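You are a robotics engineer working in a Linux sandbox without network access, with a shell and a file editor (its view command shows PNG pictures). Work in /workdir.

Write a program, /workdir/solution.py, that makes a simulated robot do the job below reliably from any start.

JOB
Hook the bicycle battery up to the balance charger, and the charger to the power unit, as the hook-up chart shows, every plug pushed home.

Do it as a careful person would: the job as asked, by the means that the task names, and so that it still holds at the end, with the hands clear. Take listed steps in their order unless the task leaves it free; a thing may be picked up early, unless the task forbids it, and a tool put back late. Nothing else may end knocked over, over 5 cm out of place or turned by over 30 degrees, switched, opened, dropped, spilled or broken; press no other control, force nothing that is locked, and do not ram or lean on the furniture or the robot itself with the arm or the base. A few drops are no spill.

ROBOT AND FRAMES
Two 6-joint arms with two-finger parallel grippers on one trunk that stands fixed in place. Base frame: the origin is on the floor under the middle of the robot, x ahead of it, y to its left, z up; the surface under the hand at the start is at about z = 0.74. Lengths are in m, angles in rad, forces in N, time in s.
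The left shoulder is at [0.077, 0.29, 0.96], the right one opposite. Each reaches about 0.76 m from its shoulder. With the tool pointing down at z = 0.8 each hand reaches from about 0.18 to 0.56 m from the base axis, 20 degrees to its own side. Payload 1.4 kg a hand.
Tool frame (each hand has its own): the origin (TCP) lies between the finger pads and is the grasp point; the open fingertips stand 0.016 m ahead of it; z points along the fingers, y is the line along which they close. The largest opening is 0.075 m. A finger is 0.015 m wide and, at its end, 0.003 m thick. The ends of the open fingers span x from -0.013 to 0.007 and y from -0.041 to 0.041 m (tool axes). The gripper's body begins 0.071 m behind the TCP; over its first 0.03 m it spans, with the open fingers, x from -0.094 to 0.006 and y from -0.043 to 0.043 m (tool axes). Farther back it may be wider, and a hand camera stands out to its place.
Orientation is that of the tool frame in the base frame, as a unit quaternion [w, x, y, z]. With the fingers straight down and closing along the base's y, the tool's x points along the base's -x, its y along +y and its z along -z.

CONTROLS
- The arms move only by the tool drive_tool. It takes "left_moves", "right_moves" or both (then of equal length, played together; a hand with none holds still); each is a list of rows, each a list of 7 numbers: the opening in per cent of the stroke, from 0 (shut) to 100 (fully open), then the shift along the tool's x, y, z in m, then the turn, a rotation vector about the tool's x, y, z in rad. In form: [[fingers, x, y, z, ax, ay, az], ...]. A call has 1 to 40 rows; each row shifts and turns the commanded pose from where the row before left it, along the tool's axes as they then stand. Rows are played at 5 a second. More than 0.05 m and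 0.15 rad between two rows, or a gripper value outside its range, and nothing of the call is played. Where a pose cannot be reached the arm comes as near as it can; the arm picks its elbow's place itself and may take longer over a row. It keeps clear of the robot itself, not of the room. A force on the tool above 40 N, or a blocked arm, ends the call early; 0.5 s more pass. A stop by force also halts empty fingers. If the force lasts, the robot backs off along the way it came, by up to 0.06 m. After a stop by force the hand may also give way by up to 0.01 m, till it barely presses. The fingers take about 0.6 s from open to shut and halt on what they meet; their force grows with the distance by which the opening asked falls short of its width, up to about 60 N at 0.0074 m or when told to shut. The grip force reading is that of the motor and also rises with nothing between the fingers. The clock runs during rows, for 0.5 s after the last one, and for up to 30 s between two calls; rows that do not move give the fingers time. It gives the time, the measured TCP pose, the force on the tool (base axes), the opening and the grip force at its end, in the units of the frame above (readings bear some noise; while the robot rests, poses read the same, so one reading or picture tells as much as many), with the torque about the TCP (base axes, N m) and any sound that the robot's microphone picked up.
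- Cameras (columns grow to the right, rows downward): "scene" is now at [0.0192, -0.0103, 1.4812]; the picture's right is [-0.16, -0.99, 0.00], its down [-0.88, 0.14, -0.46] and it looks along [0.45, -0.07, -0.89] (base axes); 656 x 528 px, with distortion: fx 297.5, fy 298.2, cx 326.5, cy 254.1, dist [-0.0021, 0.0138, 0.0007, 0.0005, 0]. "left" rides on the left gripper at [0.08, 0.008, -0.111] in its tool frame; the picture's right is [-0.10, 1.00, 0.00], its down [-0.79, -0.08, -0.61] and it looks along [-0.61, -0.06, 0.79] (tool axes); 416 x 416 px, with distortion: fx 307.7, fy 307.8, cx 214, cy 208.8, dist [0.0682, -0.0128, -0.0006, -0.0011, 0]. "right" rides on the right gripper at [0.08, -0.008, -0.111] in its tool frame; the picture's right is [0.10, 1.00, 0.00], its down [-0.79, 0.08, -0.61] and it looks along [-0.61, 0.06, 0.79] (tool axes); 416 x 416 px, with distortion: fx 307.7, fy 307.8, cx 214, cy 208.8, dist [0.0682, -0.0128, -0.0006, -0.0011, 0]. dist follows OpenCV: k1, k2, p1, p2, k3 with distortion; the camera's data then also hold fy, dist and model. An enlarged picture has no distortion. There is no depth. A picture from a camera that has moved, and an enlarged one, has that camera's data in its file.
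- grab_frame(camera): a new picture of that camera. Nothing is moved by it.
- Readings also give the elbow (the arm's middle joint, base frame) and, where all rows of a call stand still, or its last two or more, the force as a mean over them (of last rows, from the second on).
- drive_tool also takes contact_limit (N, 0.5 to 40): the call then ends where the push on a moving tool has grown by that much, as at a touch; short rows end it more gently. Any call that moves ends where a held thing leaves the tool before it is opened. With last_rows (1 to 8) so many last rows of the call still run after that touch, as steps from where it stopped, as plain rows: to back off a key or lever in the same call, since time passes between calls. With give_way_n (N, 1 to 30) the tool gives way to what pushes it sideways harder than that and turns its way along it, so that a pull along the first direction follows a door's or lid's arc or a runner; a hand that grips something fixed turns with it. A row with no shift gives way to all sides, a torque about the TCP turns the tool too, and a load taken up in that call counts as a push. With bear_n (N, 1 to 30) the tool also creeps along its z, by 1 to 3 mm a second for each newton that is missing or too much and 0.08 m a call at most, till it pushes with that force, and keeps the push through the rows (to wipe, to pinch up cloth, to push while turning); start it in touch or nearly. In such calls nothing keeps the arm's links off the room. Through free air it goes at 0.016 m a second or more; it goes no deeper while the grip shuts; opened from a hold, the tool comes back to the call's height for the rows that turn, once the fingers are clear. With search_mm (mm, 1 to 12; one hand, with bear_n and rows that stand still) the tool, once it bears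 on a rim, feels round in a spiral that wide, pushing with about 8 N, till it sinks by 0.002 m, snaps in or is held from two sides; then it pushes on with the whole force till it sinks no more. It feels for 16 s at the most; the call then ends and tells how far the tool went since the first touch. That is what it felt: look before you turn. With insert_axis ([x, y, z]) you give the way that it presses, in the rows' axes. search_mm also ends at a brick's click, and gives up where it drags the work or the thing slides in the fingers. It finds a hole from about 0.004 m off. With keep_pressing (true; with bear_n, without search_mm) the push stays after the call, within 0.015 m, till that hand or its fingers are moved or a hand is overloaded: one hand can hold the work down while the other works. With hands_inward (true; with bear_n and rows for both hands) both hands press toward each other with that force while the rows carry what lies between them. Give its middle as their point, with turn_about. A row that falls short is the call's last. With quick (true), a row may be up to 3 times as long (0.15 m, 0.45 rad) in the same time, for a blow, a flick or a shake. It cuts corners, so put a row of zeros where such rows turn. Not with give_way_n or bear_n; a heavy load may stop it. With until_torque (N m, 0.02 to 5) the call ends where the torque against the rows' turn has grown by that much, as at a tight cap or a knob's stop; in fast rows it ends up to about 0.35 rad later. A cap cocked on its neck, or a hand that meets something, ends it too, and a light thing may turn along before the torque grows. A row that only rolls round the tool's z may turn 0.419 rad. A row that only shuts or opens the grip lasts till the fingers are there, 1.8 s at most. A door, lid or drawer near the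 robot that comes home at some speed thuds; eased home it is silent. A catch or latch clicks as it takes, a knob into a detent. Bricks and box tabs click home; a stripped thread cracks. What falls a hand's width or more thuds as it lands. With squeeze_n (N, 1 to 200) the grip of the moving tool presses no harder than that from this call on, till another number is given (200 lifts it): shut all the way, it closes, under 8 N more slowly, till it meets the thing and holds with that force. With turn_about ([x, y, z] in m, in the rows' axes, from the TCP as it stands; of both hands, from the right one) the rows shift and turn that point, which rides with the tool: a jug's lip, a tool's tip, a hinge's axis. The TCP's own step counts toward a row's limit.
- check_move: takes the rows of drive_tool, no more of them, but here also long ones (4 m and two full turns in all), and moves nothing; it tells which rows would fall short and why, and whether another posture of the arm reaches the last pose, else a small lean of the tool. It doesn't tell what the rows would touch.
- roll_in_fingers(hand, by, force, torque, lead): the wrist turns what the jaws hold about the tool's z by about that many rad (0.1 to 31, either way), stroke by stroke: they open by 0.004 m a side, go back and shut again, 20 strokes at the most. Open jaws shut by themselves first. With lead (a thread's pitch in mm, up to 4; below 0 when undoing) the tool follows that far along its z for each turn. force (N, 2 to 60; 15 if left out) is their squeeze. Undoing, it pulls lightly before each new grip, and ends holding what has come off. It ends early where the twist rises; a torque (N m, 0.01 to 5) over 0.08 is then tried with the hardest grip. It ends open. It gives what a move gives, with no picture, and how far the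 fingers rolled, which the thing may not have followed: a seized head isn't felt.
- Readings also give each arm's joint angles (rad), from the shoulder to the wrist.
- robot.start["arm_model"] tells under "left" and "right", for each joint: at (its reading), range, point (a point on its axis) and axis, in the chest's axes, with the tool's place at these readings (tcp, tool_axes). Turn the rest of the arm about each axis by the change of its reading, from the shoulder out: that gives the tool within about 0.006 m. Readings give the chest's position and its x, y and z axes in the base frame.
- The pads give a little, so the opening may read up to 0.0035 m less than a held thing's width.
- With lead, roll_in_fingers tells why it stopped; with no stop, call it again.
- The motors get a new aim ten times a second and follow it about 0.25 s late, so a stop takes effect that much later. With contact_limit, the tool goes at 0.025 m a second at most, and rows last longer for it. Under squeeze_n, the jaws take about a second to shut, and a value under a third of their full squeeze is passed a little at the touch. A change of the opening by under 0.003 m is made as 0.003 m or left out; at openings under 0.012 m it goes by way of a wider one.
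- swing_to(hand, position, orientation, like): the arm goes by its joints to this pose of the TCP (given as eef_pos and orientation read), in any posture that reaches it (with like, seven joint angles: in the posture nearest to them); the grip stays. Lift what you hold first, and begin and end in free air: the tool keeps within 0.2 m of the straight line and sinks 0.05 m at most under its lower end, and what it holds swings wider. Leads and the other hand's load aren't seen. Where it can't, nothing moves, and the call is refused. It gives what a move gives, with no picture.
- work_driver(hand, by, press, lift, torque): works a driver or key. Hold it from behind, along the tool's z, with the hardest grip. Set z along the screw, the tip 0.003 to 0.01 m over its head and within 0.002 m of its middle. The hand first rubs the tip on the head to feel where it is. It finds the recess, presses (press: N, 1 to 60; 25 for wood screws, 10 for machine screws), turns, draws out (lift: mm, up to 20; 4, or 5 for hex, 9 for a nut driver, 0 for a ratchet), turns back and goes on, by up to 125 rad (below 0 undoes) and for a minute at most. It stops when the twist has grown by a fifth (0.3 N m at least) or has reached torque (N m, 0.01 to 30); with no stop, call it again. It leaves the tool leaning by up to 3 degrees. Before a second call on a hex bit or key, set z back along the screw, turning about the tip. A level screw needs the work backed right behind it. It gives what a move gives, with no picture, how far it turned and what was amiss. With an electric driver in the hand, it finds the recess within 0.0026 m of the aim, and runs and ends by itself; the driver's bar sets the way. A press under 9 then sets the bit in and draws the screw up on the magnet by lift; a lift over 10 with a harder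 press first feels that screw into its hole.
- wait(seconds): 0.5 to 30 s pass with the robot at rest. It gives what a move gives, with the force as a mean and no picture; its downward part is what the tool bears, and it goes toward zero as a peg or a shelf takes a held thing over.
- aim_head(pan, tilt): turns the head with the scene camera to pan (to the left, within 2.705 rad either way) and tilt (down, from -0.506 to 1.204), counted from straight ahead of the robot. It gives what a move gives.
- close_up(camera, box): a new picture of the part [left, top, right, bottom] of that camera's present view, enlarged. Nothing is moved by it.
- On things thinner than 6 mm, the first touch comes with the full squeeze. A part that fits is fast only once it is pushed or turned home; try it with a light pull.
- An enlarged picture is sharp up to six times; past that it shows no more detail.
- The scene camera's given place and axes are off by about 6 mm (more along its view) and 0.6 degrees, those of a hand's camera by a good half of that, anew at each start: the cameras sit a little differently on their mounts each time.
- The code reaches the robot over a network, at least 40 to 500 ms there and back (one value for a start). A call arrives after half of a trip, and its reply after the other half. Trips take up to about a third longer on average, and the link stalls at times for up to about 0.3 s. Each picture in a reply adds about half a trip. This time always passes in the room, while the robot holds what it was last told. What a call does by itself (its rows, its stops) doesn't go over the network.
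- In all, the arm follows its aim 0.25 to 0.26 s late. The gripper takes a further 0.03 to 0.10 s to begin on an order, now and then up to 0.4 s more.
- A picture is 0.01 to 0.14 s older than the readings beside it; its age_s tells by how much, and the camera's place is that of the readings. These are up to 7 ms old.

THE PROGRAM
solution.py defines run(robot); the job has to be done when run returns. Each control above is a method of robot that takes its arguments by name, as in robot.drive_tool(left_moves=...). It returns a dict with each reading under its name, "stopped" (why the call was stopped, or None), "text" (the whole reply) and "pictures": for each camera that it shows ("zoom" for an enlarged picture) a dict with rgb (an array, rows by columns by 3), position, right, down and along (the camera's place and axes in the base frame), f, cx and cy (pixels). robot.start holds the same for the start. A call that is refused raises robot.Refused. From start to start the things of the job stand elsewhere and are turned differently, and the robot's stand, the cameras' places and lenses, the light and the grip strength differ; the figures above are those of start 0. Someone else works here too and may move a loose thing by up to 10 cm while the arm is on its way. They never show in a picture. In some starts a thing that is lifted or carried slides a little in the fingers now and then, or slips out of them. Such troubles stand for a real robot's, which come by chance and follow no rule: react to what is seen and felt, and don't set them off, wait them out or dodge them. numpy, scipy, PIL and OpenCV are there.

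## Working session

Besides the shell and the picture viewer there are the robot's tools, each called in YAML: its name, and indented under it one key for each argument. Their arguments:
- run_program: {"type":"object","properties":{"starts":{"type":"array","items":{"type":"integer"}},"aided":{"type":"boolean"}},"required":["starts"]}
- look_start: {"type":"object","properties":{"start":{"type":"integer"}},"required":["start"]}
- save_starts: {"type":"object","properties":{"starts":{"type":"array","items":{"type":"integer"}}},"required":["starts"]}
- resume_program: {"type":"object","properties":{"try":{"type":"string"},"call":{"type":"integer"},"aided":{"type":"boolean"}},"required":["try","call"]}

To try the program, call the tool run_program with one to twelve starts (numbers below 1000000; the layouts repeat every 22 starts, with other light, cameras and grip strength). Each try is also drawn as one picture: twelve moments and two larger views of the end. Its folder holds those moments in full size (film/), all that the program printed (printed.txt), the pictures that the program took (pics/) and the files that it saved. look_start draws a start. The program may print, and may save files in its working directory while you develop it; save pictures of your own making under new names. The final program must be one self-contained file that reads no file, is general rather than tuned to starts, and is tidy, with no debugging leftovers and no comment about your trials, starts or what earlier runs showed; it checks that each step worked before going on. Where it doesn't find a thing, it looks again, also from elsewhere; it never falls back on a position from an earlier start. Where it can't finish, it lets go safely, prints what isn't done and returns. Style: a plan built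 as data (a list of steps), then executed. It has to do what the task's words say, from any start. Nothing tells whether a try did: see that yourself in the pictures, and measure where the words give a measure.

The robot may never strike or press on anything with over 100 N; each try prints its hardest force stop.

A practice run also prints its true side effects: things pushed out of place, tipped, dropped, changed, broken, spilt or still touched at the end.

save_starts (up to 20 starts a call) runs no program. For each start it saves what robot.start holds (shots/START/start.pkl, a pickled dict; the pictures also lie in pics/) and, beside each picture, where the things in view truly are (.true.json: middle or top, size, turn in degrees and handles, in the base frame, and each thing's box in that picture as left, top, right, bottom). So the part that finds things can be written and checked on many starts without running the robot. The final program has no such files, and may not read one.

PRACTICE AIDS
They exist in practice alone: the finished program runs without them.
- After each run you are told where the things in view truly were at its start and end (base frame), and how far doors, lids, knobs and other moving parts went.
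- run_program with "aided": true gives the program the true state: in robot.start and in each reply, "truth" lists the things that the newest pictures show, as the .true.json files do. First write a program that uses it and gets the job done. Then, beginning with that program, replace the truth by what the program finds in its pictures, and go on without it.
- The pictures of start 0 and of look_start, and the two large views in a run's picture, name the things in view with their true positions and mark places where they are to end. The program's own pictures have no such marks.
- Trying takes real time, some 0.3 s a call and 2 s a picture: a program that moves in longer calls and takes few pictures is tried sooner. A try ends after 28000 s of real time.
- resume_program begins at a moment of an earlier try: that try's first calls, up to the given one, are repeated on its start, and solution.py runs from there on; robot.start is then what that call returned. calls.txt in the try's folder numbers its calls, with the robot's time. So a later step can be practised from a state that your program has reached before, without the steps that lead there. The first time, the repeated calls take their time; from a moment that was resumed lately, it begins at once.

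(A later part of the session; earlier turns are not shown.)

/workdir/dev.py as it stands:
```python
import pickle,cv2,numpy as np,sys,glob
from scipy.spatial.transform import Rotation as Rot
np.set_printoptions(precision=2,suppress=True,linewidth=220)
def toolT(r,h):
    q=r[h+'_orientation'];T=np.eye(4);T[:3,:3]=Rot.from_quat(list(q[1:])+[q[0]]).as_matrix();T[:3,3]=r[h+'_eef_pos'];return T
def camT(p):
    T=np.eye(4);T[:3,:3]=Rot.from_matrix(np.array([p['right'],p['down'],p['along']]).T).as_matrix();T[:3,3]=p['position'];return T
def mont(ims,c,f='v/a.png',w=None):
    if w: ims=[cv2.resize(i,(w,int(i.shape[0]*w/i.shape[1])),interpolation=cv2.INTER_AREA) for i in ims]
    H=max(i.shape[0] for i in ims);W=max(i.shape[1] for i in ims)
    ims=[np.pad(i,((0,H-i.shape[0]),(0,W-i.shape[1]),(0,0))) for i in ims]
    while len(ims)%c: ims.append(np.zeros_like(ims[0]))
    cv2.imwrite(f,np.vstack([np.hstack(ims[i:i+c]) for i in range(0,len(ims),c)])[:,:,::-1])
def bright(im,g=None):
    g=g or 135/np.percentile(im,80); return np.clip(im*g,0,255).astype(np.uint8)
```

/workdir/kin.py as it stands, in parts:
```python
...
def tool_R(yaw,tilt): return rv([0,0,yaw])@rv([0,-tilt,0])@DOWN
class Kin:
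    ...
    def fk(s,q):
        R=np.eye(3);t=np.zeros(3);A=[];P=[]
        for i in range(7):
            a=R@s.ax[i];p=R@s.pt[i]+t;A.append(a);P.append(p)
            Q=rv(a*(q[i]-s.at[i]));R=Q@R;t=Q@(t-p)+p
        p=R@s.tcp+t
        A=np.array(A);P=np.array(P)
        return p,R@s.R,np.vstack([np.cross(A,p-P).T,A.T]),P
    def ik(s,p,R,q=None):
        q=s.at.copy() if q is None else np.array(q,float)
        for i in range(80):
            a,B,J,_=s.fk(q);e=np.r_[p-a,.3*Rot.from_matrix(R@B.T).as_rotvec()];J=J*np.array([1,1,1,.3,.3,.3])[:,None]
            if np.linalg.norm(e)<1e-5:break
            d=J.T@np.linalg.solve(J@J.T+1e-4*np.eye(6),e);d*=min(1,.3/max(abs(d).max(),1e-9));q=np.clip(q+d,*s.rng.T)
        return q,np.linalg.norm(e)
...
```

run_program:
  starts: [0,1,2,3,4,5,6,7,8,9,10]
  aided: true

```text
start 0: the program ran to its end; ended at 113 s after 85 calls; force stops 0; side effects: none; picture: runs/007_start0/film.png
truly, at the start (base frame, m): red lead middle [0.287, 0.139, 0.744]; red plug middle [0.371, 0.229, 0.746], turned -66.0 degrees; red plug middle [0.402, 0.144, 0.746], turned -64.0 degrees; black lead middle [0.295, 0.053, 0.745]; black plug middle [0.406, 0.089, 0.746], turned -96.0 degrees; black plug middle [0.403, -0.002, 0.746], turned -97.0 degrees; yellow lead middle [0.347, -0.05, 0.743]; yellow plug middle [0.464, -0.04, 0.746], turned -109.0 degrees; yellow plug middle [0.434, -0.129, 0.746], turned -109.0 degrees; white lead middle [0.345, -0.331, 0.743]; white plug middle [0.447, -0.272, 0.746], turned -83.0 degrees; white plug middle [0.457, -0.365, 0.746], turned -83.0 degrees; green power unit middle [0.555, 0.225, 0.775], turned -90.0 degrees; blue balance charger middle [0.555, -0.03, 0.761], turned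 -90.0 degrees; grey bicycle battery middle [0.54, -0.241, 0.78], turned -91.0 degrees; teal cell middle [0.315, 0.423, 0.755], turned -90.0 degrees
truly, at the end (base frame, m): red lead middle [0.287, 0.139, 0.744]; red plug middle [0.371, 0.229, 0.746], turned -66.0 degrees; red plug middle [0.402, 0.144, 0.746], turned -64.0 degrees; black lead middle [0.295, 0.053, 0.745]; black plug middle [0.406, 0.089, 0.746], turned -96.0 degrees; black plug middle [0.403, -0.002, 0.746], turned -97.0 degrees; yellow lead middle [0.347, -0.05, 0.743]; yellow plug middle [0.464, -0.04, 0.746], turned -109.0 degrees; yellow plug middle [0.434, -0.129, 0.746], turned -109.0 degrees; white lead middle [0.345, -0.331, 0.743]; white plug middle [0.447, -0.272, 0.746], turned -83.0 degrees; white plug middle [0.457, -0.365, 0.746], turned -83.0 degrees; teal cell middle [0.315, 0.495, 0.755], turned -90.0 degrees; teal cell middle [0.315, 0.459, 0.755], turned -90.0 degrees; teal cell middle [0.315, 0.531, 0.755], turned -90.0 degrees; teal cell middle [0.315, 0.423, 0.755], turned -90.0 degrees

start 1: the program ran to its end; ended at 113 s after 85 calls; force stops 0; side effects: none; picture: runs/007_start1/film.png
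truly, at the start (base frame, m): red lead middle [0.305, 0.249, 0.743]; red plug middle [0.419, 0.285, 0.746], turned -96.0 degrees; red plug middle [0.409, 0.191, 0.746], turned -96.0 degrees; black lead middle [0.297, 0.068, 0.743]; black plug middle [0.407, 0.117, 0.746], turned -89.0 degrees; black plug middle [0.408, 0.023, 0.746], turned -89.0 degrees; yellow lead middle [0.274, -0.084, 0.743]; yellow plug middle [0.382, -0.038, 0.746], turned -91.0 degrees; yellow plug middle [0.381, -0.132, 0.746], turned -91.0 degrees; white lead middle [0.347, -0.252, 0.743]; white plug middle [0.451, -0.199, 0.746], turned -87.0 degrees; white plug middle [0.456, -0.293, 0.746], turned -87.0 degrees; green power unit middle [0.555, 0.225, 0.775], turned -90.0 degrees; blue balance charger middle [0.544, -0.018, 0.761], turned -89.0 degrees; grey bicycle battery middle [0.554, -0.233, 0.78], turned -88.0 degrees; teal cell middle [0.315, 0.423, 0.755], turned -90.0 degrees
truly, at the end (base frame, m): red lead middle [0.305, 0.249, 0.743]; red plug middle [0.419, 0.285, 0.746], turned -96.0 degrees; red plug middle [0.409, 0.191, 0.746], turned -96.0 degrees; black lead middle [0.297, 0.068, 0.743]; black plug middle [0.407, 0.117, 0.746], turned -89.0 degrees; black plug middle [0.408, 0.023, 0.746], turned -89.0 degrees; yellow lead middle [0.274, -0.084, 0.743]; yellow plug middle [0.382, -0.038, 0.746], turned -91.0 degrees; yellow plug middle [0.381, -0.132, 0.746], turned -91.0 degrees; white lead middle [0.347, -0.252, 0.743]; white plug middle [0.451, -0.199, 0.746], turned -87.0 degrees; white plug middle [0.456, -0.293, 0.746], turned -87.0 degrees; teal cell middle [0.315, 0.459, 0.755], turned -90.0 degrees; teal cell middle [0.315, 0.495, 0.755], turned -90.0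 degrees; teal cell middle [0.315, 0.423, 0.755], turned -90.0 degrees; teal cell middle [0.315, 0.531, 0.755], turned -90.0 degrees

start 2: the program ran to its end; ended at 74 s after 53 calls; force stops 0; side effects: none; picture: runs/007_start2/film.png
truly, at the start (base frame, m): red lead middle [0.243, 0.167, 0.742]; red plug middle [0.34, 0.237, 0.746], turned -77.0 degrees; red plug middle [0.361, 0.146, 0.746], turned -77.0 degrees; black lead middle [0.318, 0.01, 0.744]; black plug middle [0.4, 0.098, 0.746], turned -66.0 degrees; black plug middle [0.437, 0.012, 0.746], turned -67.0 degrees; yellow lead middle [0.332, -0.08, 0.744]; yellow plug middle [0.45, -0.07, 0.746], turned -107.0 degrees; yellow plug middle [0.419, -0.159, 0.746], turned -110.0 degrees; white lead middle [0.303, -0.293, 0.743]; white plug middle [0.412, -0.249, 0.746], turned -92.0 degrees; white plug middle [0.409, -0.343, 0.746], turned -92.0 degrees; teal cell middle [0.315, 0.459, 0.755], turned -90.0 degrees; teal cell middle [0.315, 0.423, 0.755], turned -90.0 degrees; teal cell middle [0.315, 0.495, 0.755], turned -90.0 degrees; teal cell middle [0.315, 0.531, 0.755], turned -90.0 degrees
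truly, at the end (base frame, m): red lead middle [0.243, 0.167, 0.742]; red plug middle [0.34, 0.237, 0.746], turned -77.0 degrees; red plug middle [0.361, 0.146, 0.746], turned -77.0 degrees; black lead middle [0.318, 0.01, 0.744]; black plug middle [0.4, 0.098, 0.746], turned -66.0 degrees; black plug middle [0.437, 0.012, 0.746], turned -67.0 degrees; yellow lead middle [0.332, -0.08, 0.744]; yellow plug middle [0.45, -0.07, 0.746], turned -107.0 degrees; yellow plug middle [0.419, -0.159, 0.746], turned -110.0 degrees; white lead middle [0.303, -0.293, 0.743]; white plug middle [0.412, -0.249, 0.746], turned -92.0 degrees; white plug middle [0.409, -0.343, 0.746], turned -92.0 degrees; teal cell middle [0.315, 0.459, 0.755], turned -90.0 degrees; teal cell middle [0.315, 0.495, 0.755], turned -90.0 degrees; teal cell middle [0.315, 0.423, 0.755], turned -90.0 degrees; teal cell middle [0.315, 0.531, 0.755], turned -90.0 degrees

start 3: the program ran to its end; ended at 136 s after 85 calls; force stops 0; side effects: none; picture: runs/007_start3/film.png
truly, at the start (base frame, m): red lead middle [0.235, 0.172, 0.741]; red plug middle [0.321, 0.256, 0.746], turned -69.0 degrees; red plug middle [0.355, 0.168, 0.746], turned -69.0 degrees; black lead middle [0.308, 0.19, 0.744]; black plug middle [0.43, 0.193, 0.746], turned -113.0 degrees; black plug middle [0.393, 0.107, 0.746], turned -113.0 degrees; yellow lead middle [0.347, -0.051, 0.747]; yellow plug middle [0.424, 0.035, 0.746], turned -65.0 degrees; yellow plug middle [0.463, -0.051, 0.746], turned -65.0 degrees; white lead middle [0.253, -0.065, 0.742]; white plug middle [0.354, -0.006, 0.746], turned -83.0 degrees; white plug middle [0.365, -0.099, 0.746], turned -83.0 degrees; green power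 unit middle [0.544, 0.33, 0.775], turned -86.0 degrees; grey bicycle battery middle [0.547, -0.177, 0.78], turned -89.0 degrees; blue balance charger middle [0.551, 0.072, 0.761], turned -88.0 degrees; teal cell middle [0.315, 0.523, 0.755], turned -90.0 degrees
truly, at the end (base frame, m): red lead middle [0.235, 0.172, 0.741]; red plug middle [0.321, 0.256, 0.746], turned -69.0 degrees; red plug middle [0.355, 0.168, 0.746], turned -69.0 degrees; black lead middle [0.308, 0.19, 0.744]; black plug middle [0.43, 0.193, 0.746], turned -113.0 degrees; black plug middle [0.393, 0.107, 0.746], turned -113.0 degrees; yellow lead middle [0.347, -0.051, 0.747]; yellow plug middle [0.424, 0.035, 0.746], turned -65.0 degrees; yellow plug middle [0.463, -0.051, 0.746], turned -65.0 degrees; white lead middle [0.253, -0.065, 0.742]; white plug middle [0.354, -0.006, 0.746], turned -83.0 degrees; white plug middle [0.365, -0.099, 0.746], turned -83.0 degrees; teal cell middle [0.315, 0.523, 0.755], turned -90.0 degrees; teal cell middle [0.315, 0.559, 0.755], turned -90.0 degrees; teal cell middle [0.315, 0.595, 0.755], turned -90.0 degrees; cell rest middle [0.315, 0.595, 0.745], turned -90.0 degrees
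stopped in row 12 (right hand): the arm was blocked (forearm on something outside); the commanded pose is now the measured one

start 4: the program ran to its end; ended at 116 s after 85 calls; force stops 0; side effects: none; picture: runs/007_start4/film.png
truly, at the start (base frame, m): red lead middle [0.316, 0.302, 0.743]; red plug middle [0.434, 0.278, 0.746], turned -125.0 degrees; red plug middle [0.381, 0.201, 0.746], turned -124.0 degrees; black lead middle [0.346, 0.077, 0.746]; black plug middle [0.443, 0.145, 0.746], turned -80.0 degrees; black plug middle [0.46, 0.052, 0.746], turned -80.0 degrees; yellow lead middle [0.338, -0.069, 0.743]; yellow plug middle [0.395, 0.034, 0.746], turned -52.0 degrees; yellow plug middle [0.452, -0.04, 0.746], turned -52.0 degrees; white lead middle [0.279, -0.274, 0.743]; white plug middle [0.393, -0.248, 0.746], turned -101.0 degrees; white plug middle [0.376, -0.34, 0.746], turned -101.0 degrees; grey bicycle battery middle [0.542, -0.299, 0.78], turned -99.0 degrees; blue balance charger middle [0.555, -0.03, 0.761], turned -90.0 degrees; green power unit middle [0.548, 0.235, 0.775], turned -83.0 degrees; teal cell middle [0.315, 0.423, 0.755], turned -90.0 degrees
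truly, at the end (base frame, m): red lead middle [0.316, 0.302, 0.743]; red plug middle [0.434, 0.278, 0.746], turned -125.0 degrees; red plug middle [0.381, 0.201, 0.746], turned -124.0 degrees; black lead middle [0.346, 0.077, 0.746]; black plug middle [0.443, 0.145, 0.746], turned -80.0 degrees; black plug middle [0.46, 0.052, 0.746], turned -80.0 degrees; yellow lead middle [0.338, -0.069, 0.743]; yellow plug middle [0.395, 0.034, 0.746], turned -52.0 degrees; yellow plug middle [0.452, -0.04, 0.746], turned -52.0 degrees; white lead middle [0.279, -0.274, 0.743]; white plug middle [0.393, -0.248, 0.746], turned -101.0 degrees; white plug middle [0.376, -0.34, 0.746], turned -101.0 degrees; teal cell middle [0.315, 0.459, 0.755], turned -90.0 degrees; teal cell middle [0.315, 0.495, 0.755], turned -90.0 degrees; teal cell middle [0.315, 0.423, 0.755], turned -90.0 degrees; teal cell middle [0.315, 0.531, 0.755], turned -90.0 degrees

start 5: the program ran to its end; ended at 117 s after 85 calls; force stops 0; side effects: none; picture: runs/007_start5/film.png
truly, at the start (base frame, m): red lead middle [0.307, 0.231, 0.744]; red plug middle [0.422, 0.264, 0.746], turned -97.0 degrees; red plug middle [0.411, 0.171, 0.746], turned -97.0 degrees; black lead middle [0.379, 0.165, 0.743]; black plug middle [0.496, 0.191, 0.746], turned -101.0 degrees; black plug middle [0.478, 0.098, 0.746], turned -101.0 degrees; yellow lead middle [0.376, -0.027, 0.743]; yellow plug middle [0.491, -0.001, 0.746], turned -101.0 degrees; yellow plug middle [0.473, -0.094, 0.746], turned -101.0 degrees; white lead middle [0.277, -0.204, 0.741]; white plug middle [0.386, -0.161, 0.746], turned -92.0 degrees; white plug middle [0.383, -0.255, 0.746], turned -92.0 degrees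; grey bicycle battery middle [0.594, -0.222, 0.78], turned -84.0 degrees; green power unit middle [0.598, 0.246, 0.775], turned -89.0 degrees; blue balance charger middle [0.601, 0.029, 0.761], turned -92.0 degrees; teal cell middle [0.365, 0.473, 0.755], turned -90.0 degrees
truly, at the end (base frame, m): red lead middle [0.307, 0.231, 0.744]; red plug middle [0.422, 0.264, 0.746], turned -97.0 degrees; red plug middle [0.411, 0.171, 0.746], turned -97.0 degrees; black lead middle [0.379, 0.165, 0.743]; black plug middle [0.496, 0.191, 0.746], turned -101.0 degrees; black plug middle [0.478, 0.098, 0.746], turned -101.0 degrees; yellow lead middle [0.376, -0.027, 0.743]; yellow plug middle [0.491, -0.001, 0.746], turned -101.0 degrees; yellow plug middle [0.473, -0.094, 0.746], turned -101.0 degrees; white lead middle [0.277, -0.204, 0.741]; white plug middle [0.386, -0.161, 0.746], turned -92.0 degrees; white plug middle [0.383, -0.255, 0.746], turned -92.0 degrees; teal cell middle [0.365, 0.473, 0.755], turned -90.0 degrees; teal cell middle [0.365, 0.509, 0.755], turned -90.0 degrees; teal cell middle [0.365, 0.545, 0.755], turned -90.0 degrees; cell rest middle [0.365, 0.545, 0.745], turned -90.0 degrees

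start 6: the program ran to its end; ended at 113 s after 85 calls; force stops 0; side effects: none; picture: runs/007_start6/film.png
truly, at the start (base frame, m): red lead middle [0.377, 0.138, 0.743]; red plug middle [0.491, 0.178, 0.746], turned -94.0 degrees; red plug middle [0.484, 0.084, 0.746], turned -94.0 degrees; black lead middle [0.338, 0.008, 0.743]; black plug middle [0.407, 0.106, 0.746], turned -58.0 degrees; black plug middle [0.457, 0.026, 0.746], turned -58.0 degrees; yellow lead middle [0.392, -0.088, 0.744]; yellow plug middle [0.491, -0.023, 0.746], turned -79.0 degrees; yellow plug middle [0.505, -0.116, 0.746], turned -82.0 degrees; white lead middle [0.385, -0.121, 0.743]; white plug middle [0.491, -0.071, 0.746], turned -87.0 degrees; white plug middle [0.494, -0.165, 0.746], turned -88.0 degrees; green power unit middle [0.605, 0.276, 0.775], turned -89.0 degrees; teal cell middle [0.365, 0.473, 0.755], turned -90.0 degrees; grey bicycle battery middle [0.592, -0.225, 0.78], turned -97.0 degrees; blue balance charger middle [0.597, 0.019, 0.761], turned -88.0 degrees
truly, at the end (base frame, m): red lead middle [0.377, 0.138, 0.743]; red plug middle [0.491, 0.178, 0.746], turned -94.0 degrees; red plug middle [0.484, 0.084, 0.746], turned -94.0 degrees; black lead middle [0.338, 0.008, 0.743]; black plug middle [0.407, 0.106, 0.746], turned -58.0 degrees; black plug middle [0.457, 0.026, 0.746], turned -58.0 degrees; yellow lead middle [0.392, -0.088, 0.744]; yellow plug middle [0.491, -0.023, 0.746], turned -79.0 degrees; yellow plug middle [0.505, -0.116, 0.746], turned -82.0 degrees; white lead middle [0.385, -0.121, 0.743]; white plug middle [0.491, -0.071, 0.746], turned -87.0 degrees; white plug middle [0.494, -0.165, 0.746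], turned -88.0 degrees; teal cell middle [0.365, 0.473, 0.755], turned -90.0 degrees; teal cell middle [0.365, 0.509, 0.755], turned -90.0 degrees; teal cell middle [0.365, 0.545, 0.755], turned -90.0 degrees; cell rest middle [0.365, 0.545, 0.745], turned -90.0 degrees

start 7: the program ran to its end; ended at 94 s after 69 calls; force stops 0; side effects: none; picture: runs/007_start7/film.png
truly, at the start (base frame, m): red lead middle [0.358, 0.206, 0.743]; red plug middle [0.443, 0.29, 0.746], turned -69.0 degrees; red plug middle [0.478, 0.203, 0.746], turned -69.0 degrees; black lead middle [0.392, 0.042, 0.743]; black plug middle [0.498, 0.099, 0.746], turned -85.0 degrees; black plug middle [0.506, 0.006, 0.746], turned -85.0 degrees; yellow lead middle [0.323, -0.01, 0.744]; yellow plug middle [0.437, 0.021, 0.746], turned -98.0 degrees; yellow plug middle [0.423, -0.072, 0.746], turned -98.0 degrees; white lead middle [0.387, -0.254, 0.743]; white plug middle [0.491, -0.199, 0.746], turned -86.0 degrees; white plug middle [0.498, -0.293, 0.746], turned -86.0 degrees; green power unit middle [0.597, 0.241, 0.775], turned -85.0 degrees; teal cell middle [0.365, 0.473, 0.755], turned -90.0 degrees; grey bicycle battery middle [0.598, -0.185, 0.78], turned -95.0 degrees; teal cell middle [0.365, 0.509, 0.755], turned -90.0 degrees
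truly, at the end (base frame, m): red lead middle [0.358, 0.206, 0.743]; red plug middle [0.443, 0.29, 0.746], turned -69.0 degrees; red plug middle [0.478, 0.203, 0.746], turned -69.0 degrees; black lead middle [0.392, 0.042, 0.743]; black plug middle [0.498, 0.099, 0.746], turned -85.0 degrees; black plug middle [0.506, 0.006, 0.746], turned -85.0 degrees; yellow lead middle [0.323, -0.01, 0.744]; yellow plug middle [0.437, 0.021, 0.746], turned -98.0 degrees; yellow plug middle [0.423, -0.072, 0.746], turned -98.0 degrees; white lead middle [0.387, -0.254, 0.743]; white plug middle [0.491, -0.199, 0.746], turned -86.0 degrees; white plug middle [0.498, -0.293, 0.746], turned -86.0 degrees; teal cell middle [0.365, 0.473, 0.755], turned -90.0 degrees; teal cell middle [0.365, 0.509, 0.755], turned -90.0 degrees; teal cell middle [0.365, 0.545, 0.755], turned -90.0 degrees; teal cell middle [0.365, 0.581, 0.755], turned -90.0 degrees

start 8: the program ran to its end; ended at 105 s after 77 calls; force stops 0; side effects: none; picture: runs/007_start8/film.png
truly, at the start (base frame, m): red lead middle [0.35, 0.187, 0.743]; red plug middle [0.448, 0.257, 0.746], turned -77.0 degrees; black lead middle [0.4, 0.029, 0.743]; black plug middle [0.505, 0.086, 0.746], turned -85.0 degrees; black plug middle [0.514, -0.008, 0.746], turned -85.0 degrees; yellow lead middle [0.354, -0.116, 0.743]; yellow plug middle [0.462, -0.069, 0.746], turned -90.0 degrees; yellow plug middle [0.462, -0.163, 0.746], turned -90.0 degrees; white lead middle [0.396, -0.278, 0.743]; white plug middle [0.499, -0.223, 0.746], turned -86.0 degrees; white plug middle [0.506, -0.316, 0.746], turned -86.0 degrees; green power unit middle [0.596, 0.191, 0.775], turned -88.0 degrees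; torch middle [0.596, -0.627, 1.119], turned 0.0 degrees; blue balance charger middle [0.605, -0.03, 0.761], turned -90.0 degrees; teal cell middle [0.365, 0.423, 0.755], turned -90.0 degrees
truly, at the end (base frame, m): red lead middle [0.35, 0.187, 0.743]; red plug middle [0.448, 0.257, 0.746], turned -77.0 degrees; red plug middle [0.468, 0.166, 0.746], turned -77.0 degrees; black lead middle [0.4, 0.029, 0.743]; black plug middle [0.505, 0.086, 0.746], turned -85.0 degrees; black plug middle [0.514, -0.008, 0.746], turned -85.0 degrees; yellow lead middle [0.354, -0.116, 0.743]; yellow plug middle [0.462, -0.069, 0.746], turned -90.0 degrees; yellow plug middle [0.462, -0.163, 0.746], turned -90.0 degrees; white lead middle [0.396, -0.278, 0.743]; white plug middle [0.499, -0.223, 0.746], turned -86.0 degrees; white plug middle [0.506, -0.316, 0.746], turned -86.0 degrees; teal cell middle [0.365, 0.459, 0.755], turned -90.0 degrees; teal cell middle [0.365, 0.495, 0.755], turned -90.0 degrees; teal cell middle [0.365, 0.423, 0.755], turned -90.0 degrees; teal cell middle [0.365, 0.531, 0.755], turned -90.0 degrees

start 9: the program ran to its end; ended at 121 s after 85 calls; force stops 0; side effects: none; picture: runs/007_start9/film.png
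truly, at the start (base frame, m): red lead middle [0.234, 0.196, 0.741]; red plug middle [0.323, 0.277, 0.746], turned -71.0 degrees; red plug middle [0.354, 0.188, 0.746], turned -71.0 degrees; black lead middle [0.335, 0.128, 0.743]; black plug middle [0.451, 0.171, 0.746], turned -98.0 degrees; black plug middle [0.438, 0.078, 0.746], turned -98.0 degrees; yellow lead middle [0.313, -0.102, 0.743]; yellow plug middle [0.408, -0.036, 0.746], turned -87.0 degrees; yellow plug middle [0.428, -0.128, 0.746], turned -79.0 degrees; white lead middle [0.273, -0.115, 0.744]; white plug middle [0.386, -0.084, 0.746], turned -98.0 degrees; white plug middle [0.372, -0.177, 0.746], turned -99.0 degrees; blue balance charger middle [0.545, 0.015, 0.761], turned -92.0 degrees; green power unit middle [0.551, 0.275, 0.775], turned -93.0 degrees; grey bicycle battery middle [0.544, -0.194, 0.78], turned -84.0 degrees; teal cell middle [0.315, 0.473, 0.755], turned -90.0 degrees
truly, at the end (base frame, m): red lead middle [0.234, 0.196, 0.741]; red plug middle [0.323, 0.277, 0.746], turned -71.0 degrees; red plug middle [0.354, 0.188, 0.746], turned -71.0 degrees; black lead middle [0.335, 0.128, 0.743]; black plug middle [0.451, 0.171, 0.746], turned -98.0 degrees; black plug middle [0.438, 0.078, 0.746], turned -98.0 degrees; yellow lead middle [0.313, -0.102, 0.743]; yellow plug middle [0.408, -0.036, 0.746], turned -87.0 degrees; yellow plug middle [0.428, -0.128, 0.746], turned -79.0 degrees; white lead middle [0.273, -0.115, 0.744]; white plug middle [0.386, -0.084, 0.746], turned -98.0 degrees; white plug middle [0.372, -0.177, 0.746], turned -99.0 degrees; teal cell middle [0.315, 0.473, 0.755], turned -90.0 degrees; teal cell middle [0.315, 0.509, 0.755], turned -90.0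 degrees; teal cell middle [0.315, 0.545, 0.755], turned -90.0 degrees; teal cell middle [0.315, 0.581, 0.755], turned -90.0 degrees
stopped in row 12 (right hand): the arm was blocked; the commanded pose is now the measured one

start 10: the program ran to its end; ended at 117 s after 85 calls; force stops 0; side effects: none; picture: runs/007_start10/film.png
truly, at the start (base frame, m): red lead middle [0.255, 0.256, 0.743]; red plug middle [0.374, 0.238, 0.746], turned -122.0 degrees; red plug middle [0.324, 0.158, 0.746], turned -122.0 degrees; black lead middle [0.24, 0.056, 0.743]; black plug middle [0.346, 0.111, 0.746], turned -86.0 degrees; black plug middle [0.353, 0.017, 0.746], turned -86.0 degrees; yellow lead middle [0.264, -0.107, 0.747]; yellow plug middle [0.358, -0.044, 0.746], turned -95.0 degrees; yellow plug middle [0.349, -0.138, 0.746], turned -95.0 degrees; white lead middle [0.231, -0.222, 0.743]; white plug middle [0.295, -0.124, 0.746], turned -56.0 degrees; white plug middle [0.347, -0.202, 0.746], turned -56.0 degrees; grey bicycle battery middle [0.496, -0.238, 0.78], turned -91.0 degrees; green power unit middle [0.498, 0.223, 0.775], turned -92.0 degrees; blue balance charger middle [0.505, -0.03, 0.761], turned -90.0 degrees; teal cell middle [0.265, 0.423, 0.755], turned -90.0 degrees
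truly, at the end (base frame, m): red lead middle [0.255, 0.256, 0.743]; red plug middle [0.374, 0.238, 0.746], turned -122.0 degrees; red plug middle [0.324, 0.158, 0.746], turned -122.0 degrees; black lead middle [0.24, 0.056, 0.743]; black plug middle [0.346, 0.111, 0.746], turned -86.0 degrees; black plug middle [0.353, 0.017, 0.746], turned -86.0 degrees; yellow lead middle [0.264, -0.107, 0.747]; yellow plug middle [0.358, -0.044, 0.746], turned -95.0 degrees; yellow plug middle [0.349, -0.138, 0.746], turned -95.0 degrees; white lead middle [0.231, -0.222, 0.743]; white plug middle [0.295, -0.124, 0.746], turned -56.0 degrees; white plug middle [0.347, -0.202, 0.746], turned -56.0 degrees; teal cell middle [0.265, 0.495, 0.755], turned -90.0 degrees; teal cell middle [0.265, 0.459, 0.755], turned -90.0 degrees; teal cell middle [0.265, 0.531, 0.755], turned -90.0 degrees; teal cell middle [0.265, 0.423, 0.755], turned -90.0 degrees
```

```bash
cd /workdir; ls runs; du -sh runs; df -h . | tail -1
```

```text
003_start0
004_start0
005_start0
006_start0
007_start0
007_start1
007_start10
007_start2
007_start3
007_start4
007_start5
007_start6
007_start7
007_start8
007_start9
327M	runs
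/dev/vda        252G  1.8G   80G   3% /
```

```bash
cd /workdir; python3 - <<'E'
from dev import *
for s in (3,9):
    L=pickle.load(open(f'runs/007_start{s}/log.pkl','rb'))
    for i,e in enumerate(L):
        if e[0]=='go' and e[4]['stopped']: print(s,i,e[1],e[2],e[4][e[1]+'_eef_pos'],e[4][e[1]+'_joint angles'],e[4][e[1]+'_ft_force'],e[4][e[1]+'_elbow'],L[0][1]['right_joint angles'])
ims=[]
for s in (3,9,2,10):
    L=pickle.load(open(f'runs/007_start{s}/log.pkl','rb'))
    ims+=[e[2]['rgb'] for e in L if e[0]=='pic' and e[5]=='scene']
mont(ims,2)
E
```

```text
3 2 right [ 0.2  -0.48  0.98] [0.2104, -0.3934, 0.9807] [-0.414, -0.215, 0.0, 2.016, 1.351, 1.588, -0.52] [0.7, 1.4, 0.5] [0.0271, -0.2848, 1.2179] [0.789, 0.333, 0.0, 1.468, 1.33, 1.559, 0.784]
9 2 right [ 0.2  -0.48  0.98] [0.1944, -0.4538, 0.9838] [-0.7, -0.115, 0.0, 1.925, 1.36, 1.587, -0.712] [-0.3, -0.1, 0.6] [0.0518, -0.2932, 1.222] [0.745, 0.255, 0.0, 1.403, 1.473, 1.581, 0.744]
```

View /workdir/v/a.png

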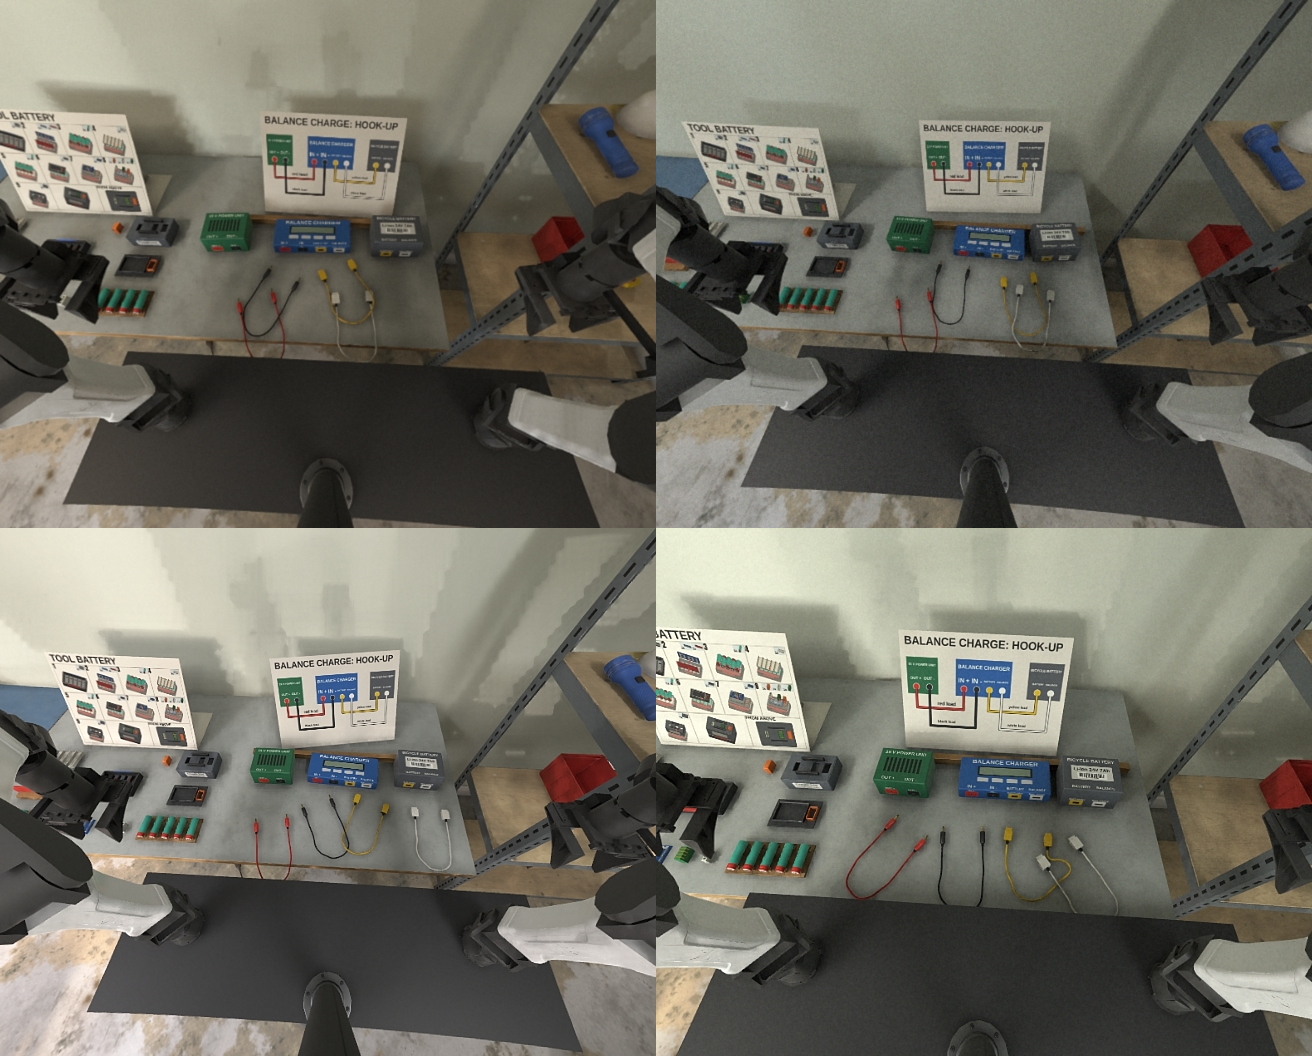

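```bash
cd /workdir; python3 - <<'E'
from dev import *
A=[];b=[]
for s,off,px,cor in [(3,(0,.1),(560,125),(448,348)),(9,(0,.05),(1240-656,122),(1115-656,346)),(2,(0,0),(600,690-528),(475,873-528)),(10,(-.05,0),(1240-656,872-528),(1178-656,914-528))]:
    L=pickle.load(open(f'runs/007_start{s}/log.pkl','rb'))
    p=[e[2] for e in L if e[0]=='pic' and e[5]=='scene'][0]
    ray=lambda u:p['along']+p['right']*(u[0]-p['cx'])/p['f']+p['down']*(u[1]-p['cy'])/p['f']
    d=ray(px);print(s,np.degrees(np.arctan2(d[1],d[0])))
    d=ray(cor);print(' corner',(p['position']+d*(.74-p['position'][2])/d[2])[:2]*1e3-np.array(off)*1e3)
ims=[]
for s in (8,12,19): ims+=[cv2.imread(f'shots/{s}/pics/000_scene.png')[:,:,::-1]]
ims+=[cv2.imread('runs/007_start3/film.png')[:,:,::-1]]
print(ims[-1].shape)
mont([bright(i) for i in ims[:3]],3,'v/a.png')
E
```

```text
3 -38.410859566904705
 corner [ 240.12 -393.35]
9 -42.34304299076598
 corner [ 226.52 -397.4 ]
2 -48.21118456098371
 corner [ 231.24 -395.46]
10 -64.50920544237077
 corner [ 248.49 -399.22]
(1000, 1280, 3)
```

View /workdir/v/a.png

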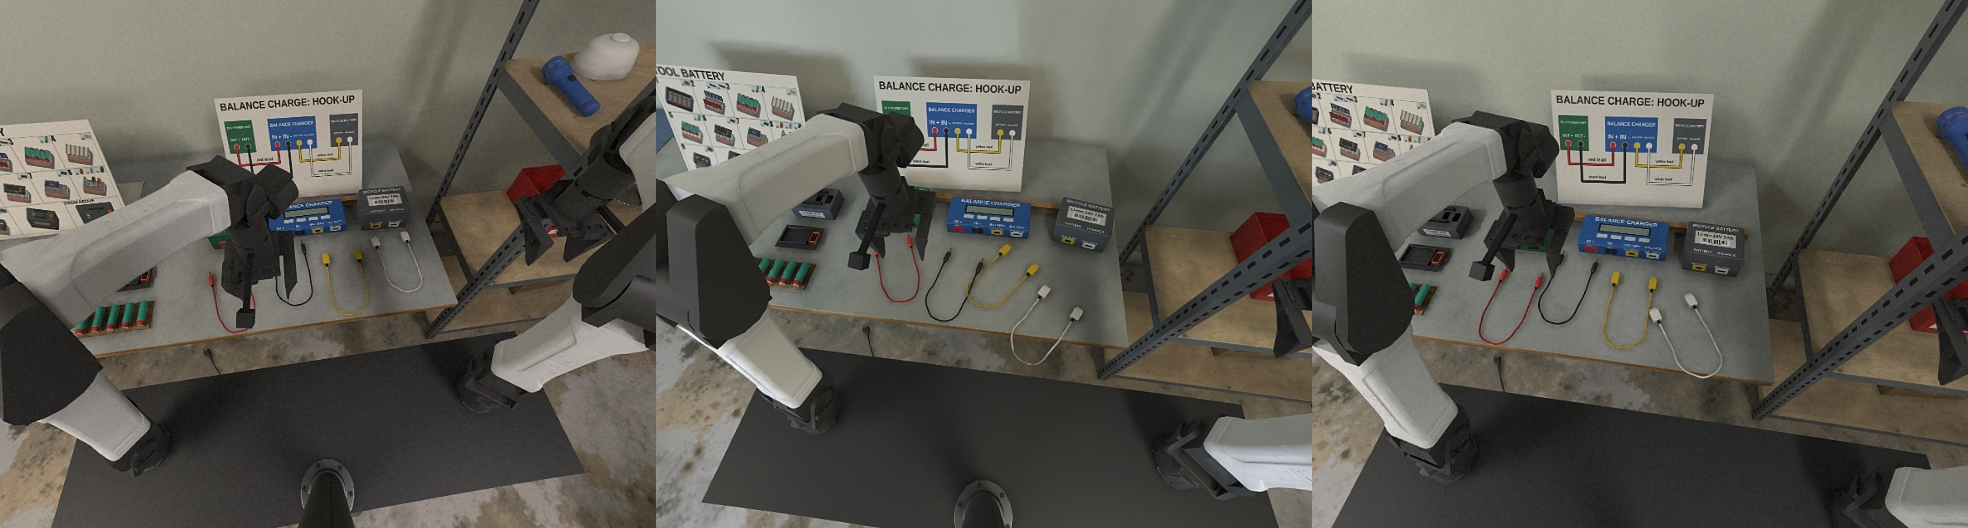

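View /workdir/runs/007_start3/film.png

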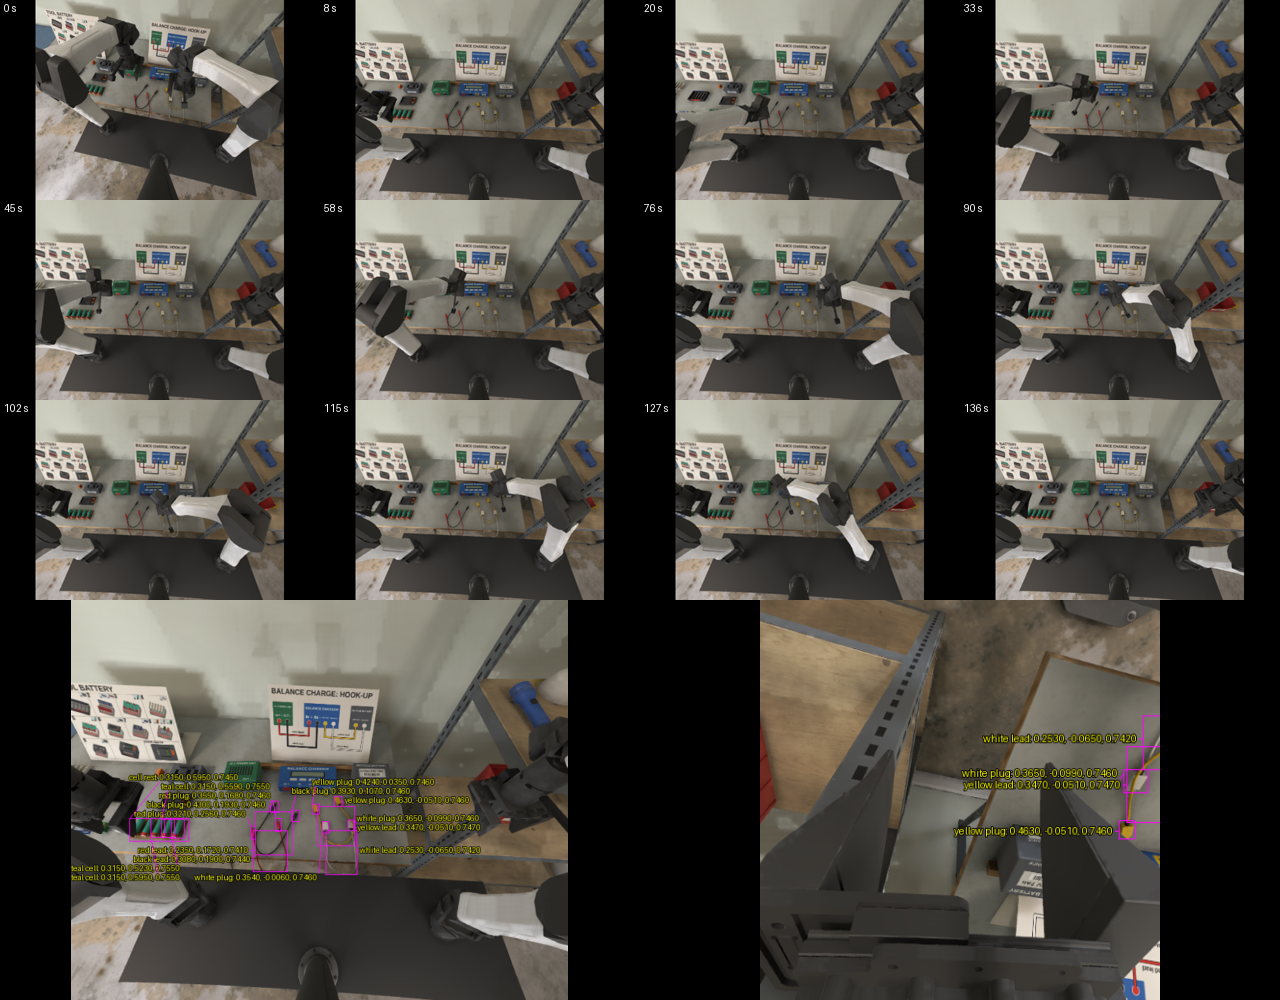

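```bash
cd /workdir; python3 - <<'E'
from dev import *
from kin import *
for s,off,px in [(8,(.05,0),(428,335)),(12,(.05,.1),(446,375)),(19,(.05,.15),(445,415))]:
    d0=pickle.load(open(f'shots/{s}/start.pkl','rb'));p=d0['pictures']['scene']
    ray=lambda u:p['along']+p['right']*(u[0]-p['cx'])/p['f']+p['down']*(u[1]-p['cy'])/p['f']
    d=ray(px);P=(p['position']+d*(0-p['position'][2])/d[2])[:2]*1e3;print(s,P,P-np.array(off)*1e3,d0['right_orientation'],d0['right_joint angles'],d0['right_eef_pos'])
    print(np.array(d0['arm_model']['right']['point'])[3:]*1e3)
k=Kin(d0['arm_model']['right'])
for p,t in [((.17,-.3,1.),0),((.12,-.27,.97),0),((.2,-.25,.95),20),((.24,-.25,.92),35),((.2,-.27,.9),35),((.2,-.27,.85),35)]:
    q,e=k.ik(np.array(p),tool_R(0,np.radians(t)));print(p,t,q,e,k.fk(q)[3][3:6].ravel())
mont([bright(cv2.imread(f'shots/{s}/pics/000_right.png')[:,:,::-1]) for s in (8,12,19)],3)
E
```

```text
8 [ 384.14 -571.68] [ 334.14 -571.68] [-0.002, 0.002, 1.0, -0.004] [-0.639, 0.086, 0.0, 1.651, 1.403, 1.58, -0.635] [0.2515, -0.4769, 1.0018]
[[  94.  -325.2  263.1]
 [ 295.9 -475.1  282.1]
 [ 327.8 -498.9  208.2]
 [ 296.  -475.6  172.8]]
12 [ 384.48 -475.38] [ 334.48 -575.38] [0.0, -0.005, 1.0, -0.006] [-0.695, 0.028, 0.0, 1.843, 1.264, 1.58, -0.705] [0.2306, -0.4814, 0.9686]
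[[  80.9 -317.4  263.9]
 [ 274.5 -478.4  248.9]
 [ 305.3 -504.1  175.2]
 [ 274.9 -479.2  139.6]]
19 [ 392.3  -414.94] [ 342.3  -564.94] [-0.009, -0.006, 1.0, 0.0] [-0.595, 0.045, 0.0, 1.82, 1.29, 1.581, -0.607] [0.2474, -0.4591, 0.9704]
[[  86.4 -317.8  263.7]
 [ 295.  -459.   249.9]
 [ 326.8 -480.6  175.3]
 [ 293.5 -458.5  140.6]]
(0.17, -0.3, 1.0) 0 [-0.   -0.45  0.    2.09  1.5   1.57 -0.  ] 3.987583321504266e-08 [-0.03 -0.3   1.2   0.21 -0.3   1.24  0.25 -0.3   1.17]
(0.12, -0.27, 0.97) 0 [ 0.28 -0.65  0.    2.3   1.49  1.57  0.28] 1.1036386678160902e-07 [-0.08 -0.34  1.17  0.16 -0.27  1.21  0.2  -0.26  1.14]
(0.2, -0.25, 0.95) 20 [ 0.38 -0.66  0.    2.38  1.09  1.7   0.36] 3.0920032629341254e-07 [-0.07 -0.35  1.17  0.16 -0.26  1.19  0.22 -0.24  1.13]
(0.24, -0.25, 0.92) 35 [ 0.39 -0.76  0.    2.6   0.73  1.79  0.33] 7.441063550387614e-06 [-0.09 -0.36  1.15  0.14 -0.27  1.14  0.21 -0.24  1.1 ]
(0.2, -0.27, 0.9) 35 [ 0.36 -1.02  0.    2.73  0.85  1.77  0.3 ] 2.8960919596414616e-07 [-0.13 -0.37  1.1   0.1  -0.28  1.12  0.17 -0.26  1.08]
(0.2, -0.27, 0.85) 35 [ 0.36 -1.03  0.    2.93  0.66  1.77  0.3 ] 1.518597845317666e-06 [-0.13 -0.37  1.1   0.1  -0.28  1.07  0.17 -0.26  1.03]
```

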